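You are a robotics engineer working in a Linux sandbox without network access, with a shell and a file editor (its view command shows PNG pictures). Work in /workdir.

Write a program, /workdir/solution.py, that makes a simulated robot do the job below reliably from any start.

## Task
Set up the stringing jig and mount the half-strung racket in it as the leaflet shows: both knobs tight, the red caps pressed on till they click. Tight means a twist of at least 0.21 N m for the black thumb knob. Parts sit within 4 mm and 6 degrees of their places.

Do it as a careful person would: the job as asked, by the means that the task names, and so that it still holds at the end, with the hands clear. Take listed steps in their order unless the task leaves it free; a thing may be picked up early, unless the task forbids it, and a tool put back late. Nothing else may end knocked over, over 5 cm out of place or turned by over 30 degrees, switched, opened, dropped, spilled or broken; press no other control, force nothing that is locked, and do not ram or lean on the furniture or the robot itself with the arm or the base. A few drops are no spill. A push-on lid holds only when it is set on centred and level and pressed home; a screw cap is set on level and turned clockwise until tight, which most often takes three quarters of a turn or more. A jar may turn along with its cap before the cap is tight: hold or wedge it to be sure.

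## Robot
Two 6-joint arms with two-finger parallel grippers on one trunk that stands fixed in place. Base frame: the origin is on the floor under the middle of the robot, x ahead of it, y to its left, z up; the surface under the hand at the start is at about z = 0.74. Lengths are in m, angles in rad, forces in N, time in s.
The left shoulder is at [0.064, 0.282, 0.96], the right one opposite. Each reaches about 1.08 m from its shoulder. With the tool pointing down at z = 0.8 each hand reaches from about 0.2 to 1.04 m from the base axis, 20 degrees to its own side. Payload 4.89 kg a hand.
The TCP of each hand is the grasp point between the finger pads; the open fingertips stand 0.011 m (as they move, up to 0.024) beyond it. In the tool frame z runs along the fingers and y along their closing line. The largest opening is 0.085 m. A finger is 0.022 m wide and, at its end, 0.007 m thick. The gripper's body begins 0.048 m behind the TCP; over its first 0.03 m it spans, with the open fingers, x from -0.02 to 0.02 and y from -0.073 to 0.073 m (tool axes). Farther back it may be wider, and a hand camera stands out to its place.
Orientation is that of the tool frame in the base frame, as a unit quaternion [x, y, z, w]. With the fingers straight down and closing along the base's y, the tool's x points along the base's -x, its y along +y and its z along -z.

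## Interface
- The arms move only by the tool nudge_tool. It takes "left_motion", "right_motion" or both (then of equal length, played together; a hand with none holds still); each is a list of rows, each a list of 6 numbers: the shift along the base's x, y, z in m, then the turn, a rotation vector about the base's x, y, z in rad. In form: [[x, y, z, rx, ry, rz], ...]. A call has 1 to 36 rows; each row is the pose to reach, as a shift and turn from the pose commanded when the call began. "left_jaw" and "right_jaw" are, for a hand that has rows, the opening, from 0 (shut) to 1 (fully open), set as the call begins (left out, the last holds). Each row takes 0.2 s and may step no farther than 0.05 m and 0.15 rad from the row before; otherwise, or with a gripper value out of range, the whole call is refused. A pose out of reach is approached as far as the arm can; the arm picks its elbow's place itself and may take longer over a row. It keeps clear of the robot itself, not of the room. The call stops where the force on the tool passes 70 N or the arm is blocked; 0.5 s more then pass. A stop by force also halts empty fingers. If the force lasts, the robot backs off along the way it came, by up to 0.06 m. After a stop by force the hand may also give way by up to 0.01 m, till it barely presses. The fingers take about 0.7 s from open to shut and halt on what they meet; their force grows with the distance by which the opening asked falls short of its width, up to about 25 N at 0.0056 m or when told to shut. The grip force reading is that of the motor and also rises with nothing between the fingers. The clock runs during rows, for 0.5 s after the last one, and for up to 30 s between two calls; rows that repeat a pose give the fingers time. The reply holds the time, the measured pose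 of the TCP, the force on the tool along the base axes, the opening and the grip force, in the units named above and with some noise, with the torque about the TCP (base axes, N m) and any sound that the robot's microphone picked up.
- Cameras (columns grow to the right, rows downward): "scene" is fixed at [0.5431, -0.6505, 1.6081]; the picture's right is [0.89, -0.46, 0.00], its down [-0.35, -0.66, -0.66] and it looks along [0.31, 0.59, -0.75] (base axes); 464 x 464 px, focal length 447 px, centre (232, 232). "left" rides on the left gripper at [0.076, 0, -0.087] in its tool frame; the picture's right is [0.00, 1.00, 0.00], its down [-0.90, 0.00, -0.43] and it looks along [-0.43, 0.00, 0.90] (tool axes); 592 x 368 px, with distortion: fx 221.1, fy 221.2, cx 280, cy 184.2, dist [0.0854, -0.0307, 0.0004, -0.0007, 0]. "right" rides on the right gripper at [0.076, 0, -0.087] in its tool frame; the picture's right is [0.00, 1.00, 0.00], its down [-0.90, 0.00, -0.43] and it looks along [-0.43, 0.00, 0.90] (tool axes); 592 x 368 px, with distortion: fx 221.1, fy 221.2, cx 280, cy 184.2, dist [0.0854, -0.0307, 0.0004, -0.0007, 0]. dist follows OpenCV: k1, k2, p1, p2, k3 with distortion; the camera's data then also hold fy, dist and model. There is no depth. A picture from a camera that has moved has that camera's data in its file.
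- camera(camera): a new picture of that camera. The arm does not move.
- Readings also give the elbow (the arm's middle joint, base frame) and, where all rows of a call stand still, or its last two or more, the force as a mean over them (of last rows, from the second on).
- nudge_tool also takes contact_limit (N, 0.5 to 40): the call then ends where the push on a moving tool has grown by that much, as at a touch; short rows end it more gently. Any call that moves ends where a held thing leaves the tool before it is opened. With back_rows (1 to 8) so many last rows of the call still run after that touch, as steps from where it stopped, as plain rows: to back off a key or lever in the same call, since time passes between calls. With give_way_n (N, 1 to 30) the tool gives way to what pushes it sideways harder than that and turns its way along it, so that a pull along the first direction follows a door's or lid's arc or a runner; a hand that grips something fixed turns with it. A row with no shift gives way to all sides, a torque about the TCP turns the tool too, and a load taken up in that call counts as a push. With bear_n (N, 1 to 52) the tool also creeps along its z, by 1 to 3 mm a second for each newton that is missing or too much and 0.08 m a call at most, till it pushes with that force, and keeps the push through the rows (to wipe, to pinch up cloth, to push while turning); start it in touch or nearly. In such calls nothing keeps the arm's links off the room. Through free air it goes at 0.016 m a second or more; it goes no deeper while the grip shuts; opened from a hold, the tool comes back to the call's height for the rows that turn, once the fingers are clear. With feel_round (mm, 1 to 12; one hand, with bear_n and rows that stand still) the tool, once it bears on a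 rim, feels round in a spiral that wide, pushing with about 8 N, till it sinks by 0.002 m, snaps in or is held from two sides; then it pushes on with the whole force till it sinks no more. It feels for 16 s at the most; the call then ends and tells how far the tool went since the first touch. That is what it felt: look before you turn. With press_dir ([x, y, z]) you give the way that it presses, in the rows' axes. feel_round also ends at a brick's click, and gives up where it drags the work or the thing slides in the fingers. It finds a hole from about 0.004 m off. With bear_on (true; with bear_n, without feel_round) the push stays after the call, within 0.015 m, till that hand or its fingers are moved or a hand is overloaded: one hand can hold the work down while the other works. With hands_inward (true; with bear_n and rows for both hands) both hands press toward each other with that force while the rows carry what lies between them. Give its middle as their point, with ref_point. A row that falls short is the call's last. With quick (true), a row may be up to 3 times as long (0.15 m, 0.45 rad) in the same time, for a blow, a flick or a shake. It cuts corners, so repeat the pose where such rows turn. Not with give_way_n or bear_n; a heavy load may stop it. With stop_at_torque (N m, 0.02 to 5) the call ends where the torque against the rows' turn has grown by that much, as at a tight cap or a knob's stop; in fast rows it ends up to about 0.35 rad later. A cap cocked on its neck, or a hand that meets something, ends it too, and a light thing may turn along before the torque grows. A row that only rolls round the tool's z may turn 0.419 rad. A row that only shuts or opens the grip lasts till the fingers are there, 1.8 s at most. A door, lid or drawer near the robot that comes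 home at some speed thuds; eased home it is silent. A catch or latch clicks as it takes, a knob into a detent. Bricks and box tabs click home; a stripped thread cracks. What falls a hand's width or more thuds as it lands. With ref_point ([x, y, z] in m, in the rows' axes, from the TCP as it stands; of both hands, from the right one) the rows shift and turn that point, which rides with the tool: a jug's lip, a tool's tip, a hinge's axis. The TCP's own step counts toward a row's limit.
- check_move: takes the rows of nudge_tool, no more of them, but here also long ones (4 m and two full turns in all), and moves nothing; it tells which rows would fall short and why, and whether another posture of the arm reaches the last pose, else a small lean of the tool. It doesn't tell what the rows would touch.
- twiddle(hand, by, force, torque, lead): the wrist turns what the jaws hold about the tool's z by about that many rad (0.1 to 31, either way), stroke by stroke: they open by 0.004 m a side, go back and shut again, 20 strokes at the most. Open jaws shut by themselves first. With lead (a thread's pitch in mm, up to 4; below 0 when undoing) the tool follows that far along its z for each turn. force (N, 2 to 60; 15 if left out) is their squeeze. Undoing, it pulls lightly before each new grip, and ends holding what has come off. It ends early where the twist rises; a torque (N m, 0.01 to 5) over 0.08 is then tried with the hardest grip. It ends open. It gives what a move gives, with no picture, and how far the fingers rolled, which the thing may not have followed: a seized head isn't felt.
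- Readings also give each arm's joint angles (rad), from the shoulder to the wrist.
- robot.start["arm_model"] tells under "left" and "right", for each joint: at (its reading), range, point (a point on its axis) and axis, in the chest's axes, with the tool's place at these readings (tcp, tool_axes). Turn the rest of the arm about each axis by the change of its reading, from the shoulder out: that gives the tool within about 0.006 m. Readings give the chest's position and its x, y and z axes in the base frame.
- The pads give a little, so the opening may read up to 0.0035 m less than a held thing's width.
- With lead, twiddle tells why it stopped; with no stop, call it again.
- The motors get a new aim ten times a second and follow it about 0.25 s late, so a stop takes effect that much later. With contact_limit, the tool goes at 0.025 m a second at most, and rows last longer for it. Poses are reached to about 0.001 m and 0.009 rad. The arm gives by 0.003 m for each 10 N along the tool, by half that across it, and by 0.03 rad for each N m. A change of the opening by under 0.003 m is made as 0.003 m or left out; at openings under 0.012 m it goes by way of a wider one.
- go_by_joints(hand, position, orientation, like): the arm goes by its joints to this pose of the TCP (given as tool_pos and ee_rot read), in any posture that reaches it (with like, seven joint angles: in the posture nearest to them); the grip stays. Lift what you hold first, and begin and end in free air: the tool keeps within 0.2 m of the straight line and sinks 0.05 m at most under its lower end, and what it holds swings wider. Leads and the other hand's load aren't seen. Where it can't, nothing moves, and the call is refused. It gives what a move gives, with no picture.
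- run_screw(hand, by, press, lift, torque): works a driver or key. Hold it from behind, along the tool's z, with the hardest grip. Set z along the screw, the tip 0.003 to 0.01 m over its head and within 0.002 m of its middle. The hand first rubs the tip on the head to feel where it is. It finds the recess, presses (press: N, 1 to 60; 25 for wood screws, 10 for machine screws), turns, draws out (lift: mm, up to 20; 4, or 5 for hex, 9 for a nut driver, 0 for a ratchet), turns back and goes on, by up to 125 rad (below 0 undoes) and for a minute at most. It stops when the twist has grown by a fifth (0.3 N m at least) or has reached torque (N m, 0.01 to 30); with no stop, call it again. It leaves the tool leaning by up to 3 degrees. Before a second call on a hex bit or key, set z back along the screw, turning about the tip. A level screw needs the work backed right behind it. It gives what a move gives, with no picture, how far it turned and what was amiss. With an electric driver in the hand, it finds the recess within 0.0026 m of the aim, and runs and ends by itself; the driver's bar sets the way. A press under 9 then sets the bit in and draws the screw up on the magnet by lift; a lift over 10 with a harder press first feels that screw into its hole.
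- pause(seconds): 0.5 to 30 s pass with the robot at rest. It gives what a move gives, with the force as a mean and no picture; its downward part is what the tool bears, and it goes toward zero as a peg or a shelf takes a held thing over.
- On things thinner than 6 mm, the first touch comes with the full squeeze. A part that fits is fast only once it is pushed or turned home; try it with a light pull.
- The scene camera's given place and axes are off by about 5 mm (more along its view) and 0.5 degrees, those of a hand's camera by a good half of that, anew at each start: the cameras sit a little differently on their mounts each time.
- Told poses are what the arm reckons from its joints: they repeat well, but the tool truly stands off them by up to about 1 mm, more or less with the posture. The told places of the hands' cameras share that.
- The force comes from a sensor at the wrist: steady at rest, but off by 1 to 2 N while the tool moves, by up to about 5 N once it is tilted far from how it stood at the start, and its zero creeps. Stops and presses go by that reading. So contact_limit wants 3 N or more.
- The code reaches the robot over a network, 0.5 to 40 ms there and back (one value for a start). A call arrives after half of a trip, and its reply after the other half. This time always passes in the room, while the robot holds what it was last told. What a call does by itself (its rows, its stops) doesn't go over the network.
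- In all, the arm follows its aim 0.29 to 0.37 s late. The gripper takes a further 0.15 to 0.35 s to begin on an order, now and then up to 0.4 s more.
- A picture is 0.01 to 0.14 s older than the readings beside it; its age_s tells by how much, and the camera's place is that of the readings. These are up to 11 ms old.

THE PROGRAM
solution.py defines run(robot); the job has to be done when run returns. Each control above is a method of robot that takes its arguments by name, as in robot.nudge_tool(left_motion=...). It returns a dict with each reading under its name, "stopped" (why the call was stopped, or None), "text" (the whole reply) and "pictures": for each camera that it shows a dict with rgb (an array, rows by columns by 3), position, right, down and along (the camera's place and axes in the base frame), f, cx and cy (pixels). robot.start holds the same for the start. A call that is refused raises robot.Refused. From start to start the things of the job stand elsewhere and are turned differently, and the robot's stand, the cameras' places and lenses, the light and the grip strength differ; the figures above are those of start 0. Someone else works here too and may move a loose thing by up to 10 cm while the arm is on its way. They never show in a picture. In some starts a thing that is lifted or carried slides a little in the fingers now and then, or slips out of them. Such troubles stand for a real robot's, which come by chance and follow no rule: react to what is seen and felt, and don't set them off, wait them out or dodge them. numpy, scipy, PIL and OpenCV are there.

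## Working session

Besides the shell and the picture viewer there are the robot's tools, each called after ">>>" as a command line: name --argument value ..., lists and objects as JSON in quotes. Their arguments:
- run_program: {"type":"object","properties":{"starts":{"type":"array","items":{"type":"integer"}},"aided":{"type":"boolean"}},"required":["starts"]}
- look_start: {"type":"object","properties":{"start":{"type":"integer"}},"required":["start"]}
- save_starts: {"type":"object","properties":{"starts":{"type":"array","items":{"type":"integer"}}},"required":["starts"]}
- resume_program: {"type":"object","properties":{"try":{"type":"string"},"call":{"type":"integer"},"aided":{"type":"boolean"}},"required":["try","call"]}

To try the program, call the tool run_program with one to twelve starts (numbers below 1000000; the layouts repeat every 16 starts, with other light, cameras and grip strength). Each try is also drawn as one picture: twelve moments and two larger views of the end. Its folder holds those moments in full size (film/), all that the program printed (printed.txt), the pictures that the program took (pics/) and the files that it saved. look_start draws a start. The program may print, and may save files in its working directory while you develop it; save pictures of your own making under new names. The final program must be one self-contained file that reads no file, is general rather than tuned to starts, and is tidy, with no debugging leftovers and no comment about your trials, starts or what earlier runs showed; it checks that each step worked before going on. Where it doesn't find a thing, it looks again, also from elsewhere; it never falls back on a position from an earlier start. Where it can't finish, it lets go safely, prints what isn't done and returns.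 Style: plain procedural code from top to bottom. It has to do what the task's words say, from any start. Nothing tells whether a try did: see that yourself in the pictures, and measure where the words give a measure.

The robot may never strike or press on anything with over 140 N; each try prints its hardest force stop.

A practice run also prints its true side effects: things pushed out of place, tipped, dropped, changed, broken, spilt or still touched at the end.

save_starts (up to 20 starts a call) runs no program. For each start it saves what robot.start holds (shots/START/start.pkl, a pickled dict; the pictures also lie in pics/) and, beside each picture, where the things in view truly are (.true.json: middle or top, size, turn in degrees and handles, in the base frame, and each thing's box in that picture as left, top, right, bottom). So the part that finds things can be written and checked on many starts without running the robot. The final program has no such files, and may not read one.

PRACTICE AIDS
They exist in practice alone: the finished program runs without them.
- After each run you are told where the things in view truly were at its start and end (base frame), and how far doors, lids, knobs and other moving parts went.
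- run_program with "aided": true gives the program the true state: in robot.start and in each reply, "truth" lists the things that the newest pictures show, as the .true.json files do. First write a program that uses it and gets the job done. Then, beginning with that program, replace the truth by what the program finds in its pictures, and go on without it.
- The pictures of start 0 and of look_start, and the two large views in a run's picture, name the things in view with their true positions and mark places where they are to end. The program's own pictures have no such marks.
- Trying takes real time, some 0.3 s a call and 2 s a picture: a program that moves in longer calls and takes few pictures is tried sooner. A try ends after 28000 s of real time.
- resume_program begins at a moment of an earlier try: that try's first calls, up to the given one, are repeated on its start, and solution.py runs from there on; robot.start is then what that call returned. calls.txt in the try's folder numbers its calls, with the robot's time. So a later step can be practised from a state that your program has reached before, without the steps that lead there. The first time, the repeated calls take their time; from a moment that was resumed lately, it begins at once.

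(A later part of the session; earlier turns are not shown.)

```bash
cd /workdir && ls && ls src runs && wc -l src/* && cat src/a_model.py
```

```text
col0.py
crop.py
g1.py
geo0.py
lib0.py
m1.py
m2.py
m3.py
meas0.py
mont.py
off.py
pics
pm.py
runs
shots
solution.py
src
start0
t1.py
t2.py
t3.py
v
runs:
002_start1
003_start0
004_start0
005_start0
006_start9
007_start16
007_start17
007_start18
007_start19
007_start20
007_start21
007_start22
007_start23

src:
a_model.py
b_vision.py
c_find.py
d_plan.py
vis0.py
  222 src/a_model.py
  309 src/b_vision.py
  222 src/c_find.py
  193 src/d_plan.py
   72 src/vis0.py
 1018 total
"""Set up the stringing jig and mount the racket in it, in the order of the leaflet.

Every thing is a dict with a kind, a position (the middle of its foot) and a rotation. Things are
found by fitting the edges of their shapes to the pictures of the hand cameras. Each grip is
planned against these shapes, and each step is checked by touch and by a new picture.
"""
import functools
import itertools

import cv2
import numpy as np
from scipy import ndimage
from scipy.spatial.transform import Rotation

# ---------------------------------------------------------------- shapes

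TABLE = 0.74
BOARD = 0.008
PLATE = 0.016
UP = np.array([0.0, 0.0, 1.0])
LEVEL = np.eye(3)


def turn(vector):
    return Rotation.from_rotvec(vector).as_matrix()


def yaw(degrees):
    return turn([0, 0, np.radians(degrees)])


def pitch(degrees):
    return turn([0, np.radians(degrees), 0])


def unit(vector):
    return vector / np.linalg.norm(vector, axis=-1, keepdims=True)


def angle_between(a, b):
    return np.degrees(np.arccos(np.clip(unit(a) @ unit(b), -1, 1)))


def cylinder(colour, radius, z0, z1, x=0.0, y=0.0):
    return True, colour, (x - radius, y - radius, z0), (x + radius, y + radius, z1)


def block(colour, xs, ys, zs):
    return False, colour, (min(xs), min(ys), min(zs)), (max(xs), max(ys), max(zs))


def hole(radius, z, x=0.0, y=0.0):
    return cylinder("hole", radius, z - 0.0003, z + 0.0003, x, y)


def spaced(a, b, gap):
    """Points about gap apart between a and b, and the vectors from one to the next."""
    a, b = np.array(a, float), np.array(b, float)
    count = max(1, round(np.linalg.norm(b - a) / gap))
    return a + np.outer((np.arange(count) + 0.5) / count, b - a), np.tile((b - a) / count, (count, 1))


def ring(middle, radius, gap):
    count = max(8, round(2 * np.pi * radius / gap))
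    angles = np.arange(count) * 2 * np.pi / count
    spokes = radius * np.column_stack([np.cos(angles), np.sin(angles), 0 * angles])
    return middle + spokes, np.cross(UP, spokes) * 2 * np.pi / count


def make_shape(solids, gap=0.0025):
    """Upright cylinders and blocks, with their edges and with the corners of each."""
    lines, corners = [], []
    for is_round, colour, low, high in solids:
        if is_round:
            ends = [np.array([(low[0] + high[0]) / 2, (low[1] + high[1]) / 2, z]) for z in (low[2], high[2])]
            rims = [ring(end, (high[0] - low[0]) / 2, gap) for end in ends]
            lines += rims
            corners.append(np.vstack([rim[0] for rim in rims]))
        else:
            points = np.array([(x, y, z) for x, _, _ in (low, high) for _, y, _ in (low, high)
                               for _, _, z in (low, high)])
            lines += [spaced(points[i], points[i + k], gap) for i in range(8) for k in (1, 2, 4) if not i & k]
            corners.append(points)
    low, high = (np.array([solid[k] for solid in solids]) for k in (2, 3))
    return dict(round=np.array([solid[0] for solid in solids]), colours=np.array([solid[1] for solid in solids]),
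                low=low, high=high, corners=corners, gap=gap, middle=(low.min(0) + high.max(0)) / 2,
                radius=np.linalg.norm(high.max(0) - low.min(0)) / 2,
                points=np.vstack([line[0] for line in lines]), steps=np.vstack([line[1] for line in lines]))


RODS = [(0.0, -0.111), (0.0, 0.111)]
SIDE_PINS = [(0.0921, 0.075), (0.0921, -0.0713), (-0.0921, 0.075), (-0.0921, -0.0713)]
BRACKETS = [(-0.022, 0.035), (0.022, -0.035)]
REST_PIN = (0.0, -0.285)
SPOOL_PIN = (-0.062, 0.172)
AWL_HOLDER = (0.062, 0.172)


def jig_solids():
    solids = [block("any", (-0.1115, 0.1115), (-0.149, 0.2085), (0, PLATE)),
              block("any", (-0.0177, 0.0177), (-0.3024, -0.149), (0, PLATE)),
              block("any", (-0.107, -0.0886), (-0.05, 0.05), (PLATE - 0.001, PLATE + 0.0001)),
              cylinder("any", 0.0036, PLATE, 0.048, *SPOOL_PIN),
              cylinder("any", 0.0078, PLATE, 0.066, *AWL_HOLDER), hole(0.0025, 0.066, *AWL_HOLDER)]
    solids += [cylinder("any", 0.0027, PLATE, 0.105, *rod) for rod in RODS]
    solids += [cylinder("any", 0.0036, PLATE, 0.036, *pin) for pin in SIDE_PINS + [REST_PIN]]
    for x, y in BRACKETS:
        for end in (-1, 1):
            solids.append(block("any", (x - 0.0165, x + 0.0165), (y + end * 0.0225, y + end * 0.0255), (PLATE, 0.022)))
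            solids += [block("any", (x + side * 0.0135, x + side * 0.0165), (y + end * 0.0082, y + end * 0.0225),
                             (PLATE, 0.022)) for side in (-1, 1)]
    return solids


def racket_shape():
    """The racket has its z along the shaft, from the middle of the head, and its x across the strings."""
    angles = np.linspace(0, 2 * np.pi, 160, endpoint=False)
    power = np.where(np.sin(angles) > 0, 2.4, 2.2)
    spokes = (abs(np.cos(angles)) ** power + abs(np.sin(angles)) ** power) ** (-1 / power)
    frame = spokes[:, None] * np.column_stack([0 * angles, 0.097 * np.cos(angles), 0.1255 * np.sin(angles)])
    shape = make_shape([cylinder("orange", 0.014, -0.5415, -0.36), cylinder("any", 0.0036, -0.33, -0.13)], 0.004)
    whole = make_shape([cylinder("orange", 0.014, -0.5415, -0.36), cylinder("any", 0.0036, -0.36, -0.13)]
                       + [block("any", *zip(point - 0.003, point + 0.003)) for point in frame[::2]])
    return dict(whole, points=shape["points"], steps=shape["steps"], frame=frame, gap=0.004)


SHAPES = {
    "jig": make_shape(jig_solids(), 0.004),
    "racket": racket_shape(),
    "end post": make_shape([cylinder("metal", 0.0198, 0, 0.008), cylinder("metal", 0.0128, 0.008, 0.045),
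                            cylinder("metal", 0.0198, 0.045, 0.055), cylinder("metal", 0.0053, 0.055, 0.065),
                            hole(0.0033, 0), hole(0.0033, 0.065)]),
    "side post": make_shape([cylinder("blue", 0.0138, 0, 0.055), cylinder("metal", 0.0047, 0.055, 0.0755),
                             cylinder("metal", 0.003, 0.0755, 0.079), hole(0.0045, 0)]),
    "shaft rest": make_shape([cylinder("green", 0.0118, 0, 0.05), cylinder("black", 0.0148, 0.05, 0.056),
                              hole(0.0045, 0)]),
    "clamp": make_shape([block("brass", (-0.0128, 0.0128), (-0.0218, 0.0218), (0, 0.012)),
                         cylinder("brass", 0.0048, 0.012, 0.03),
                         block("brass", (-0.0068, 0.0068), (-0.0148, 0.0148), (0.03, 0.054)),
                         block("any", (-0.002, 0.002), (-0.0138, 0.0138), (0.054, 0.058))]),
    "disc": make_shape([cylinder("white", 0.0208, 0, 0.009), cylinder("white", 0.0105, 0.009, 0.012),
                        hole(0.003, 0), hole(0.003, 0.012)]),
    "knob": make_shape([cylinder("brass", 0.009, 0, 0.006), cylinder("black", 0.0158, 0.006, 0.024), hole(0.003, 0)]),
    "cap": make_shape([cylinder("red", 0.0148, 0, 0.018), hole(0.005, 0)]),
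    "awl": make_shape([cylinder("any", 0.0012, 0, 0.046), cylinder("yellow", 0.0068, 0.046, 0.092),
                       cylinder("yellow", 0.0045, 0.092, 0.098)]),
    "awl stand": make_shape([cylinder("any", 0.0095, 0, 0.05)]),
    "leaflet": make_shape([block("any", (0, 0.001), (-0.21, 0.21), (0, 0.297))], 0.006),
    "spool": make_shape([cylinder("purple", 0.0238, 0, 0.026), hole(0.0045, 0), hole(0.0045, 0.026)]),
}

# For each kind of loose part: how many there are, and the colour to look for.
PARTS = {"cap": (4, "red"), "spool": (1, "purple"), "awl": (1, "yellow"), "side post": (4, "blue"),
         "shaft rest": (1, "green"), "clamp": (2, "brass"), "disc": (2, "white"), "knob": (2, "black"),
         "end post": (2, "metal")}


def make_thing(kind, pos, rot=LEVEL, shape=None):
    return dict(kind=kind, shape=shape or SHAPES[kind], pos=np.array(pos, float), rot=rot)


def to_base(thing, points):
    return points @ thing["rot"].T + thing["pos"]


def to_own(thing, points):
    return (points - thing["pos"]) @ thing["rot"]


def middle_of(thing):
    return to_base(thing, thing["shape"]["middle"])


def lowest(thing):
    return to_base(thing, np.vstack(thing["shape"]["corners"]))[:, 2].min()


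def lean(thing):
    return angle_between(thing["rot"][:, 2], UP)


def first_hits(shape, eye, rays, shrink=0.0):
    """For rays from the eye: where each first meets the shape (in ray lengths), and which solid that is."""
    low, high = (shape["low"] + shrink - eye).T[..., None], (shape["high"] - shrink - eye).T[..., None]
    rays = np.where(abs(rays) < 1e-9, 1e-9, rays).T.copy()[:, None]
    a, b = low / rays, high / rays
    enter, leave = np.minimum(a, b).max(0), np.maximum(a, b).min(0)
    (x, y, _), (radius, _, _) = (low + high)[:, shape["round"]] / 2, (high - low)[:, shape["round"]] / 2
    square = rays[0] ** 2 + rays[1] ** 2
    along = (rays[0] * x + rays[1] * y) / square
    half = np.sqrt(np.maximum(along ** 2 - (x * x + y * y - radius ** 2) / square, 0))
    enter[shape["round"]] = np.maximum(enter[shape["round"]], along - half)
    leave[shape["round"]] = np.minimum(leave[shape["round"]], along + half)
    enter[(leave <= enter) | (enter <= 0)] = np.inf
    return enter.min(0), enter.argmin(0)


def distances(shape, points):
    """Distance of each point from the shape, below zero inside it."""
    over = abs(points[:, None] - (shape["low"] + shape["high"]) / 2)
    over[:, shape["round"], 0] = np.hypot(over[:, shape["round"], 0], over[:, shape["round"], 1])
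    over[:, shape["round"], 1] = -1
    over -= (shape["high"] - shape["low"]) / 2
    return (np.linalg.norm(np.maximum(over, 0), axis=2) + np.minimum(over.max(2), 0)).min(1)


def fingertip(width):
    """How far the fingertips stand beyond the TCP at this opening."""
    return np.sqrt(0.0575 ** 2 - (width / 2 - 0.0057) ** 2) - 0.0328


def finger_solids(width):
    tip, inner = fingertip(width), width / 2
    links = [(0.011, inner, inner + 0.0075, tip - 0.0375, tip),
             (0.011, inner + 0.007, inner + 0.0145, tip - 0.045, tip - 0.016),
             (0.0195, inner + 0.002, inner + 0.033, tip - 0.062, tip - 0.036),
             (0.02, 0, min(0.073, inner + 0.052), -0.095, -0.048)]
    return [block("any", (-x, x), (side * y0, side * y1), (z0, z1)) for x, y0, y1, z0, z1 in links for side in (-1, 1)]


HAND_BODY = [cylinder("any", 0.043, -0.3, -0.07), block("any", (0.04, 0.1), (-0.02, 0.02), (-0.125, -0.075)),
             block("any", (-0.065, -0.03), (-0.025, 0.025), (-0.14, -0.075))]
```

```bash
cd /workdir && cat src/b_vision.py
```

```text
# ---------------------------------------------------------------- pictures

# Hue range (degrees, of log red/green against log blue/green) and range of saturation.
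HUES = {"blue": (88, 150, 0.2, 9), "purple": (45, 85, 0.3, 9), "red": (-28, 15, 0.5, 9),
        "green": (-168, -98, 0.15, 9), "brass": (-92, -63, 0.45, 9), "yellow": (-88, -66, 0.9, 9),
        "orange": (-66, -35, 0.9, 9), "wood": (-65, -35, 0.2, 0.85)}

# How each hand camera really sits on its mount: a shift and a turn, in the camera's axes.
MOUNT = {"left": np.zeros(6), "right": np.zeros(6)}
# The tint that each hand camera gives to the bare table.
CAST = {"left": np.zeros(2), "right": np.zeros(2)}


def ramp(values, start, end):
    return np.clip((values - start) / (end - start), 0, 1)


def make_shot(hand, picture, tool_pos, tool_rot, width):
    """A picture without lens distortion, and the mask of what the fingers leave free."""
    lens = np.array([[picture["f"], 0, picture["cx"]], [0, picture.get("fy", picture["f"]), picture["cy"]], [0, 0, 1]])
    size = picture["rgb"].shape[1::-1]
    maps = cv2.initUndistortRectifyMap(lens, np.array(picture.get("dist", [0] * 5), float), None, lens, size,
                                       cv2.CV_32FC1)
    image = cv2.remap(picture["rgb"].astype(np.float32), *maps, cv2.INTER_CUBIC, borderMode=cv2.BORDER_REPLICATE)
    axes = Rotation.from_matrix(np.column_stack([picture[key] for key in ("right", "down", "along")])).as_matrix()
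    shot = dict(hand=hand, lens=lens, pos=np.array(picture["position"]), axes=axes,
                image=cv2.GaussianBlur(np.maximum(image, 0), (0, 0), 0.5))
    free = (maps[0] > 2) & (maps[0] < size[0] - 3) & (maps[1] > 2) & (maps[1] < size[1] - 3)
    fingers = make_thing("fingers", tool_pos, tool_rot, make_shape(finger_solids(width), 1))
    free &= ~ndimage.binary_dilation(covered(shot, [fingers]), iterations=3)
    free[[0, -1]] = free[:, [0, -1]] = False
    shot["free"] = free
    return shot


def viewpoint(shot):
    mount = MOUNT[shot["hand"]]
    return shot["pos"] + shot["axes"] @ mount[:3], shot["axes"] @ turn(mount[3:])


def to_rays(shot, points):
    eye, axes = viewpoint(shot)
    return (points - eye) @ axes @ shot["lens"].T


def project(shot, points):
    rays = to_rays(shot, points)
    return np.clip(rays[..., :2] / np.maximum(rays[..., 2:], 0.001), -5000, 5000)


def sample(image, pixels):
    flat = pixels.astype(np.float32).reshape(len(pixels), -1, 2)
    values = cv2.remap(image.astype(np.float32, copy=False), flat[..., 0], flat[..., 1], cv2.INTER_LINEAR)
    return values.reshape(pixels.shape[:-1] + image.shape[2:])


def pixel_index(shot, pixels):
    rows, columns = shot["free"].shape
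    return (np.clip(pixels[..., 1] + 0.5, 0, rows - 1).astype(np.int32) * columns
            + np.clip(pixels[..., 0] + 0.5, 0, columns - 1).astype(np.int32))


def in_view(shot, points):
    return shot["free"].ravel()[pixel_index(shot, project(shot, points))]


def shows(shot, point):
    return in_view(shot, point) and np.linalg.norm(shot["pos"] - point) < 0.42


def covered(shot, things):
    """Mask of the pixels that these things take up."""
    mask = np.zeros(shot["image"].shape[:2], np.uint8)
    for thing in things:
        for corners in thing["shape"]["corners"]:
            pixels = project(shot, to_base(thing, corners))
            cv2.fillConvexPoly(mask, cv2.convexHull(np.round(pixels).astype(np.int32)), 1)
    return mask > 0


def tint_map(shot):
    logs = np.log(cv2.GaussianBlur(shot["image"], (0, 0), 0.6) + 6)
    return logs[..., [0, 2]] - logs[..., [1]] - CAST[shot["hand"]], logs.mean(2)


def colour_map(shot, name):
    """How well each pixel suits the named colour, from 0 to 1."""
    if "colours" not in shot:
        tint, light = tint_map(shot)
        hue, strength = np.degrees(np.arctan2(tint[..., 1], tint[..., 0])), np.linalg.norm(tint, axis=2)
        maps = {key: ramp(hue, first - 3, first + 3) * ramp(hue, last + 3, last - 3)
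                * ramp(strength, 0.7 * least, 1.2 * least) * (strength < most)
                for key, (first, last, least, most) in HUES.items()}
        maps["hole"] = ramp(cv2.medianBlur(light, 3) - cv2.dilate(light, np.ones((13, 13))), -0.1, -0.4)
        around = ndimage.median_filter(np.where(shot["free"], light, np.median(light[shot["free"]]))[::8, ::8], 13)
        light -= cv2.resize(around, light.shape[::-1])
        maps["black"] = ramp(strength, 0.4, 0.25) * ramp(light, -0.1, -0.3)
        maps["white"] = ramp(strength, 0.3, 0.2) * ramp(light, -0.05, 0.12)
        maps["metal"] = ramp(strength, 0.65, 0.45) * (1 - maps["blue"]) * (1 - maps["green"])
        shot["colours"] = {key: (255 * value).astype(np.uint8) for key, value in maps.items()}
    return shot["colours"][name] / np.float32(255)


def edge_maps(shot):
    """How strong an edge each pixel is, from 0 to 1, for eight directions of its normal."""
    if "edges" not in shot:
        image = cv2.GaussianBlur(shot["image"], (0, 0), 0.6)
        down, right = np.gradient(image, axis=(0, 1))
        slopes = np.array([np.linalg.norm(right * np.cos(a) + down * np.sin(a), axis=2)
                           for a in np.arange(8) * np.pi / 8], np.float32)
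        slopes = (slopes - np.roll(slopes, 4, axis=0)) / (image.mean(2) + 40)
        shot["edges"] = (255 * np.sqrt(ramp(slopes, 0.012, 0.1))).astype(np.uint8)
    return shot["edges"] / np.float32(255)


def outline(thing, eye):
    """Points on the edges of a thing that can be seen from the eye, and the steps along these edges."""
    shape, eye = thing["shape"], to_own(thing, eye)
    lines = [(shape["points"], shape["steps"])]
    for low, high in zip(shape["low"][shape["round"]], shape["high"][shape["round"]]):
        (x, y, _), radius = (low + high) / 2, (high[0] - low[0]) / 2
        away = np.hypot(eye[0] - x, eye[1] - y)
        if away > radius and high[2] - low[2] > 0.002:
            for angle in np.arctan2(eye[1] - y, eye[0] - x) + np.arccos(radius / away) * np.array([-1, 1]):
                flank = (x + radius * np.cos(angle), y + radius * np.sin(angle))
                lines.append(spaced((*flank, low[2]), (*flank, high[2]), shape["gap"]))
    points, steps = np.vstack([line[0] for line in lines]), np.vstack([line[1] for line in lines])
    seen = first_hits(shape, eye, points - eye, 0.0002)[0] > 1
    points, steps = points[seen], steps[seen]
    if "frame" in shape:
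        along = (np.roll(shape["frame"], -1, 0) - np.roll(shape["frame"], 1, 0)) / 2
        side = unit(np.cross(along, shape["frame"] - eye)) * [0.005, 0.003, 0.003]
        points = np.vstack([points, shape["frame"] + side, shape["frame"] - side])
        steps = np.vstack([steps, along, along])
    return to_base(thing, points), steps @ thing["rot"].T


def patches(thing, eye):
    """Points all over the thing as the eye sees it and round about it, with the colour of each ("" off it)."""
    shape, eye = thing["shape"], to_own(thing, eye)
    across = np.linalg.svd([shape["middle"] - eye])[2][1:]
    ticks = np.linspace(-1, 1, 25) * (shape["radius"] + 0.004)
    rays = shape["middle"] - eye + np.stack(np.meshgrid(ticks, ticks), -1).reshape(-1, 2) @ across
    depth, solid = first_hits(shape, eye, rays)
    on = np.isfinite(depth)
    beside = ndimage.binary_dilation(on.reshape(25, 25), iterations=2).ravel()
    points = eye + rays * np.where(on, depth - 0.005, 1)[:, None]
    return to_base(thing, points[beside]), np.where(on, shape["colours"][solid], "")[beside]


def unhidden(shot, points, others):
    """Which points are in the picture with neither the fingers nor other things before them."""
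    eye = viewpoint(shot)[0]
    seen = in_view(shot, points)
    rays = unit(points - eye)
    for other in others:
        close = seen & (np.linalg.norm(np.cross(rays, middle_of(other) - eye), axis=1) < other["shape"]["radius"])
        if close.any():
            seen[close] = first_hits(other["shape"], to_own(other, eye), (points[close] - eye) @ other["rot"],
                                     0.0002)[0] > 0.99
    return seen


def match_edges(thing, shot, others, reach):
    """Pair the thing's edges with the picture's. Gives the points, how each moves its edge (pixels per
    metre), how far the picture's edge lies off (pixels), how clear that is, and the length it stands for."""
    eye, axes = viewpoint(shot)
    points, steps = outline(thing, eye)
    seen = unhidden(shot, points, others)
    points, steps = points[seen], steps[seen]
    if not len(points):
        return points, points, np.zeros(0), np.zeros(0), np.zeros(0)
    pixels = project(shot, points)
    along = project(shot, points + steps / 2) - project(shot, points - steps / 2) + 1e-9
    length, along = np.linalg.norm(along, axis=1), unit(along)
    normal = along[:, ::-1] * [-1, 1]
    ticks = np.arange(-reach - 1, reach + 1.01, 0.5)
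    strips = sample(shot["image"], pixels[:, None, None] + ticks[:, None, None] * normal[:, None, None]
                    + np.array([[-1], [0], [1]]) * along[:, None, None])
    profile = strips.mean(2)
    slope = np.linalg.norm(profile[:, 2:] - profile[:, :-2], axis=2)
    skew = np.linalg.norm(strips[:, 1:-1, 2] - strips[:, 1:-1, 0], axis=2) / 2
    clear = np.maximum((slope - skew) / (profile[:, 1:-1].mean(2) + 40), 0)[:, 1:-1]
    clear *= (slope[:, 1:-1] >= slope[:, :-2]) & (slope[:, 1:-1] > slope[:, 2:])
    rows, best = np.arange(len(points)), np.argmax(np.sqrt(clear) * np.exp(-0.8 * (ticks[2:-2] / reach) ** 2), 1)
    before, peak, after = (slope[rows, best + k] for k in range(3))
    offset = ticks[best + 2] + np.clip(0.25 * (before - after) / np.minimum(before - 2 * peak + after, -1e-6), -1, 1)
    pull = np.column_stack([normal, -(normal * pixels).sum(1)]) @ shot["lens"] @ axes.T / to_rays(shot, points)[:, 2:]
    return points, pull, offset, ramp(clear[rows, best], 0.01, 0.07), np.minimum(length, 4) / 4


def robust_step(jacobian, offset, weight, stiffness, drift, scale):
    """One least-squares step that gives little heed to edges far off; a spring holds the unknowns back."""
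    step = np.zeros(len(drift))
    for _ in range(6):
        heed = weight / (1 + ((offset - jacobian @ step) / scale) ** 2) ** 2
        step = np.linalg.solve(jacobian.T @ (jacobian * heed[:, None]) + stiffness,
                               jacobian.T @ (heed * offset) - stiffness @ drift)
    return step


def fit(thing, shots, others, play, axes=LEVEL, reaches=(4, 3, 2, 1.5, 1.5), pivot=None, focus=None):
    """The thing, moved onto its edges in the pictures. play is how far it may be off: three shifts (m)
    and three turns about the pivot (degrees), along the axes. Edges near a focus count most."""
    thing = dict(thing)
    pivot = thing["shape"]["middle"] if pivot is None else to_own(thing, pivot)
    frame = np.kron(np.eye(2), axes)
    stiffness = frame @ np.diag(np.maximum(np.r_[play[:3], np.radians(play[3:])], 1e-6) ** -2) @ frame.T
    drift = np.zeros(6)
    for reach in reaches:
        centre = to_base(thing, pivot)
        matches = [match_edges(thing, shot, others, reach) for shot in shots]
        points, pull, offset, clear, length = (np.concatenate(column) for column in zip(*matches))
        weight = clear ** 2 * length
        if focus is not None:
            weight *= 0.1 + 3 * np.exp(-(np.linalg.norm(points - focus, axis=1) / 0.05) ** 2)
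        jacobian = np.hstack([pull, np.cross(points - centre, pull)])
        step = robust_step(jacobian, offset, weight, stiffness, drift, reach / 3)
        drift += step
        thing["rot"] = turn(step[3:]) @ thing["rot"]
        thing["pos"] = centre + step[:3] - thing["rot"] @ pivot
    return thing


def likeness(thing, shots, others):
    """How well the pictures bear out the thing at its pose (0 to 1), and how many whole views that rests on."""
    edge_hits, edge_total, views = 0.0, 1e-6, 0.0
    suits = {"on": [], "off": [], "hole": []}
    for shot in shots:
        _, _, offset, clear, length = match_edges(thing, shot, others, 2)
        edge_hits += (clear * length * np.exp(-(offset / 1.1) ** 2)).sum()
        edge_total += length.sum()
        views += len(offset) / len(outline(thing, viewpoint(shot)[0])[0])
        if thing["kind"] in PARTS and len(offset):
            points, colours = patches(thing, viewpoint(shot)[0])
            seen = unhidden(shot, points, others)
            index, colours = pixel_index(shot, project(shot, points[seen])), colours[seen]
            for name in set(colours) - {"any"}:
                values = colour_map(shot, name or PARTS[thing["kind"]][1]).ravel()[index[colours == name]]
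                suits[{"": "off", "hole": "hole"}.get(name, "on")] += list(values)
    score = edge_hits / edge_total
    if thing["kind"] in PARTS:
        score *= np.mean(suits["on"] or [0]) ** 0.7
        if thing["kind"] != "end post":
            score *= 1 - 0.5 * np.mean(suits["off"] or [0])
    return score, views


def scan(guesses, shifts, shots, known, blur):
    """Try each guess at each shift. Gives them at their best shifts, the best first. Known things are left out."""
    kind = guesses[0]["kind"]
    scores, views = np.zeros((len(guesses), len(shifts))), np.ones((len(guesses), 1))
    for shot in shots:
        eye = viewpoint(shot)[0]
        free = shot["free"] & ~ndimage.binary_erosion(covered(shot, known))
        edges = [(cv2.dilate(layer, np.ones((blur, blur))) - 0.3) * free for layer in edge_maps(shot)]
        tints = {name: (colour_map(shot, name) - 0.5) * free
                 for name in set(guesses[0]["shape"]["colours"]) - {"any"} if kind in PARTS}
        moves = to_rays(shot, eye + shifts).T.astype(np.float32, order="C")[:, None]

        def total(layer, rays, weights):
            if not len(rays):
                return 0
            x, y, z = rays.T.astype(np.float32)[..., None] + moves
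            z = np.maximum(z, 0.001)
            return weights.astype(np.float32) @ cv2.remap(layer, x / z, y / z, cv2.INTER_NEAREST)

        for guess, score, count in zip(guesses, scores, views):
            if kind in PARTS and not shows(shot, middle_of(guess)):
                continue
            count += 1
            points, steps = outline(guess, eye)
            along, rays = project(shot, points + steps) - project(shot, points), to_rays(shot, points)
            normal = np.round(np.arctan2(along[:, 0], -along[:, 1]) * 8 / np.pi) % 8
            length = np.minimum(np.linalg.norm(along, axis=1), 4)
            for k in range(8):
                score += total(edges[k], rays[normal == k], length[normal == k] / length.sum())
            if tints:
                points, colours = patches(guess, eye)
                rays, off = to_rays(shot, points), colours == ""
                weights = np.where(off, -0.3 / off.sum(), 0.6 / (~off).sum())
                for name, layer in tints.items():
                    chosen = (colours == name) | off & (name == PARTS[kind][1] != "metal")
                    score += total(layer, rays[chosen], weights[chosen])
    order = np.argsort(-(scores / views).max(1))
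    return [dict(guesses[k], pos=guesses[k]["pos"] + shifts[scores[k].argmax()]) for k in order]


def shift_grid(reach_x, reach_y, step, heights=(0.0,)):
    xs, ys = (np.arange(-round(reach / step), round(reach / step) + 1) * step for reach in (reach_x, reach_y))
    return np.stack(np.meshgrid(xs, ys, heights), -1).reshape(-1, 3)


GRID = np.stack(np.meshgrid(np.arange(0.54, 1.16, 0.004), np.arange(-0.7, 0.84, 0.004), indexing="ij"), -1)


def top_view(shots, layers, height, known=()):
    """The mean of one layer per picture, laid out on GRID at this height, and how many pictures see each cell."""
    points = np.dstack([GRID, np.full(GRID.shape[:2], height)])
    total, count = np.zeros(GRID.shape[:2]), np.zeros(GRID.shape[:2])
    for shot, layer in zip(shots, layers):
        pixels, eye = project(shot, points), viewpoint(shot)[0]
        steep = ramp(-unit(points - eye)[..., 2], 0.45, 0.7)
        seen = sample(shot["free"] & ~covered(shot, known), pixels) * steep
        total += sample(layer, pixels) * seen
        count += seen
    return total / np.maximum(count, 0.5), count
```

```bash
cd /workdir && cat src/c_find.py
```

```text
# ---------------------------------------------------------------- finding things

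FREE_PLAY = (0.01, 0.01, 0.006, 15, 15, 15)
FLAT_PLAY = (0.01, 0.01, 0, 0, 0, 10)
RACKET_PLAY = (0.001, 0.01, 0.01, 2, 0.1, 0.3)
SURE = 0.28
GOOD = 0.42
ROOM = dict(front=0.0, wall=9.0)
PLATE_TINT = (-0.01, 0.075)


def facing(shots, point, most=4):
    """The nearest pictures that show this point."""
    shots = [shot for shot in shots if shows(shot, point)]
    return sorted(shots, key=lambda shot: np.linalg.norm(shot["pos"] - point))[:most]


def resting(kind, spot, rot, floor=TABLE):
    """A thing turned like this, with its middle over the spot, on the floor."""
    thing = make_thing(kind, (0, 0, 0), rot)
    thing["pos"] = np.array([*(spot[:2] - middle_of(thing)[:2]), floor - lowest(thing)])
    return thing


def find_jig(shots):
    guesses = [make_thing("jig", (0.85, 0.05, TABLE), yaw(angle)) for angle in range(-12, 13, 2)]
    guess = scan(guesses, shift_grid(0.13, 0.25, 0.006), shots, [], 5)[0]
    jig = fit(guess, shots, [], FLAT_PLAY, reaches=(8, 6, 4, 3, 2))
    return jig if likeness(jig, shots, [])[0] > 0.2 else None


def calibrate(jig, shots):
    """Learn from several views of the jig how one hand's camera sits; gives the jig as that hand sees it."""
    mount, jig = MOUNT[shots[0]["hand"]], dict(jig)
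    stiffness = np.diag(np.array([0.01, 0.01, 0.03] + [0.004] * 3 + [0.008] * 3) ** -2)
    for reach in (10, 8, 6, 5, 4, 3, 2, 2, 1.5, 1.5):
        rows = []
        for shot in shots:
            eye, axes = viewpoint(shot)
            points, pull, offset, clear, length = match_edges(jig, shot, [], reach)
            rows.append(np.column_stack([pull[:, :2], np.cross(points - jig["pos"], pull)[:, 2], -pull @ axes,
                                         -np.cross(points - eye, pull) @ axes, offset, clear ** 2 * length]))
        rows = np.vstack(rows)
        step = robust_step(rows[:, :9], rows[:, 9], rows[:, 10], stiffness, np.r_[0, 0, 0, mount], reach / 3)
        jig["pos"], jig["rot"] = jig["pos"] + [*step[:2], 0], turn(UP * step[2]) @ jig["rot"]
        mount += step[3:]
    plate = to_base(jig, shift_grid(0.08, 0.13, 0.01, [PLATE]))
    tints = np.vstack([sample(tint_map(shot)[0], project(shot, plate))[in_view(shot, plate)] for shot in shots])
    CAST[shots[0]["hand"]] += np.median(tints, axis=0) - PLATE_TINT
    return jig


def find_slabs(kind, colour, height, shots):
    """Large patches of one colour, as blocks of this height on the table."""
    patch = top_view(shots, [colour_map(shot, colour) for shot in shots], TABLE + min(height, 0.02))[0] > 0.45
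    patch = ndimage.binary_fill_holes(patch & on_table(GRID, 0.004))
    labels, count = ndimage.label(ndimage.binary_opening(patch, np.ones((12, 12))))
    slabs = []
    for cells in (GRID[labels == k + 1] for k in range(count)):
        middle, size, angle = cv2.minAreaRect(cells.astype(np.float32))
        if len(cells) > 500 and max(size) < 0.36:
            x, y = np.array(size) / 2 + 0.002
            shape = make_shape([block(colour, (-x, x), (-y, y), (0, height))], 0.005)
            slabs.append(make_thing(kind, (*middle, TABLE), yaw(angle), shape))
    return slabs


def find_table_ends(shots, jig):
    """Where the table gives way to warmer colours: the floor at its front, and a wall at its left."""
    warmth, count = top_view(shots, [tint_map(shot)[0] @ [1, -1] for shot in shots], TABLE)
    bare = (warmth < 0.1) & (count > 0.3)
    xs, ys = GRID[:, 0, 0], GRID[0, :, 1]
    ROOM["front"] = xs[np.argmax(bare.sum(1) > 0.5 * (count > 0.3).sum(1) + 5)]
    beyond = (ys > jig["pos"][1] + 0.3) & (bare.sum(0) < 0.15 * (count > 0.3).sum(0) + 3)
    ROOM["wall"] = ys[beyond][0] if beyond.any() else ys[-1]


def on_table(spots, margin):
    return (spots[..., 0] > ROOM["front"] + margin) & (spots[..., 1] < ROOM["wall"] - margin)


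def find_leaflet(shots, jig):
    guesses = [make_thing("leaflet", jig["pos"] + [0.23, 0, 0], yaw(angle) @ pitch(27)) for angle in range(-8, 9)]
    leaflet = scan(guesses, shift_grid(0.07, 0.16, 0.004), shots, [jig], 3)[0]
    strips = [block("any", (-0.004, 0.04), (-0.225, 0.225), (z, z + 0.03)) for z in np.arange(0, 0.29, 0.03)]
    return dict(leaflet, shape=make_shape(strips, 1))


def find_racket(shots, known):
    orange = top_view(shots, [colour_map(shot, "orange") for shot in shots], TABLE + 0.02)[0] > 0.5
    labels, count = ndimage.label(orange)
    if not count:
        return None
    cells = GRID[labels == np.bincount(labels[orange]).argmax()]
    along = np.linalg.eigh(np.cov(cells.T, bias=True))[1][:, 1]
    heading = np.degrees(np.arctan2(along[1], along[0]))
    rots = [yaw(heading + flip + angle) @ pitch(91) for flip in (0, 180) for angle in np.arange(-5, 5.1, 0.5)]
    guesses = [make_thing("racket", np.r_[cells.mean(0), TABLE + 0.013] + 0.43 * rot[:, 2], rot) for rot in rots]
    guess = scan(guesses, shift_grid(0.048, 0.008, 0.003) @ yaw(heading).T, shots, known, 3)[0]
    racket = fit(guess, shots, known, RACKET_PLAY, guess["rot"], (5, 4, 3, 2, 2))
    return racket if likeness(racket, shots, known)[0] > 0.25 else None


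def vacant(spots, known):
    """Which spots on the table are not taken by a known thing."""
    free = on_table(spots, 0.008)
    for thing in known:
        if thing["kind"] not in ("board", "jig"):
            points = to_own(thing, np.column_stack([spots, np.full(len(spots), TABLE + 0.015)]))
            free &= distances(thing["shape"], points) > (0.02 if thing["kind"] in ("leaflet", "cloth") else 0)
    return free


def hiding(known):
    return [thing for thing in known if thing["kind"] != "board"]


def seeds(kind, shots, known):
    """Spots where the colour of this kind gathers and nothing known explains it, the likeliest first."""
    colour = PARTS[kind][1]
    layers = [colour_map(shot, colour) for shot in shots]
    if colour in ("metal", "white", "black"):
        layers = [layer * cv2.blur(edge_maps(shot).max(0), (5, 5)) * 2 for layer, shot in zip(layers, shots)]
    best = np.zeros(GRID.shape[:2])
    for height in (0.016, 0.008 + 0.7 * SHAPES[kind]["high"][:, 2].max()):
        view = top_view(shots, layers, TABLE + height, hiding(known))[0]
        best = np.maximum(best, ndimage.gaussian_filter(view, 2.5) - 0.5 * ndimage.gaussian_filter(view, 8))
    peaks = (best == ndimage.maximum_filter(best, 7)) & (best > 0.06)
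    spots = GRID[peaks][np.argsort(-best[peaks])]
    return spots[vacant(spots, known)]


def upright_postures(kind):
    return [yaw(spin) for spin in (range(0, 180, 12) if kind == "clamp" else [0])]


def odd_postures(kind):
    """Tipped over an edge, lying, or on its head."""
    if kind == "clamp":
        return ([rot @ yaw(way) @ pitch(16) @ yaw(-way) for rot in upright_postures(kind) for way in range(0, 360, 60)]
                + [yaw(way) @ pitch(97) @ yaw(spin) for way in range(0, 360, 12) for spin in (0, 90)])
    return ([yaw(way) @ pitch(tip) for tip in (12, 22) for way in range(0, 360, 45)]
            + [yaw(way) @ pitch(90) for way in range(0, 360, 12)] + [pitch(180)])


def stand_of(awl):
    return make_thing("awl stand", awl["pos"] - 0.004 * UP)


def settle(thing, shots, known):
    """Fit a loose part freely, then stand it square on the table or a board if it all but does so."""
    if thing["kind"] == "awl" and lean(thing) < 10:
        known = known + [stand_of(thing)]
    thing = fit(thing, shots, known, FREE_PLAY)
    floor = min((TABLE, TABLE + BOARD, TABLE + PLATE), key=lambda level: abs(level - thing["pos"][2]))
    if lean(thing) < 5 and abs(floor - thing["pos"][2]) < 0.003 and thing["kind"] != "awl":
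        spin = np.degrees(np.arctan2(thing["rot"][1, 0], thing["rot"][0, 0]))
        thing = fit(resting(thing["kind"], middle_of(thing), yaw(spin), floor), shots, known, FLAT_PLAY, reaches=(2, 1.5))
    score, views = likeness(thing, shots, known)
    return dict(thing, score=score * min(1, 0.4 + 0.4 * views))


def overlaps(thing, known):
    inner = to_base(thing, (thing["shape"]["low"] + thing["shape"]["high"]) / 2)
    inner = np.vstack([inner, middle_of(thing)])
    return any(distances(other["shape"], to_own(other, inner)).min() < 0 for other in hiding(known))


def search(kind, spots, rots, tries, shots, known):
    """The best fitting parts of this kind round the spots, in one of these postures."""
    solid = [thing for thing in hiding(known) if thing["kind"] != "jig"]
    floors = (0.004, 0.004 + BOARD) if kind == "awl" else (0, BOARD)
    guesses = [resting(kind, spot, rot, floor_at(spot, known)) for spot in spots for rot in rots]
    found = []
    for guess in scan(guesses, shift_grid(0.024, 0.024, 0.003, floors), shots, solid, 2) if guesses else []:
        twin = any(np.linalg.norm(middle_of(guess) - middle_of(thing)) < 0.012 and thing["score"] > GOOD for thing in found)
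        if not twin and len(found) < tries:
            found.append(settle(guess, facing(shots, middle_of(guess)), solid) if facing(shots, middle_of(guess))
                         else dict(guess, score=0))
    return [thing for thing in found if thing["score"] > SURE and on_table(middle_of(thing), 0)]


def floor_at(spot, known):
    """The height of the jig's plate if the spot is on it, else that of the table."""
    jig = next(thing for thing in known if thing["kind"] == "jig")
    return TABLE + PLATE * (distances(jig["shape"], to_own(jig, np.array([[*spot, TABLE + PLATE / 2]])))[0] < 0)


def best_apart(things, wanted, known):
    chosen = []
    for thing in sorted(things, key=lambda thing: -thing["score"]):
        if sum(other["kind"] == thing["kind"] for other in chosen) < wanted[thing["kind"]]:
            if not overlaps(thing, known + chosen):
                chosen.append(thing)
    return chosen


def find_parts(wanted, shots, known):
    """So many parts of each kind as are wanted, apart from the known things; fewer if there are none."""
    candidates, good = [], []
    for odd in (False, True):
        for kind, count in wanted.items():
            def short():
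                return count - sum(thing["kind"] == kind for thing in good)

            spots = seeds(kind, shots, known + good) if short() else []
            if odd:
                doubtful = [middle_of(thing)[:2] for thing in best_apart(candidates, wanted, known)
                            if thing["kind"] == kind and thing["score"] <= GOOD]
                batches = [([spot], odd_postures(kind), 3, facing(shots, np.r_[spot, TABLE + 0.025]))
                           for spot in doubtful + list(spots[:short() + 4])]
            else:
                spots = spots[:80 if PARTS[kind][1] in ("metal", "white", "black") else count + 3]
                batches = [(spots, upright_postures(kind), count + 3, shots)]
            for batch in batches:
                if short():
                    candidates += search(kind, *batch, known + good)
                    good = [thing for thing in best_apart(candidates, wanted, known) if thing["score"] > GOOD]
    LOG.extend(candidates)
    return best_apart(candidates, wanted, known)
```

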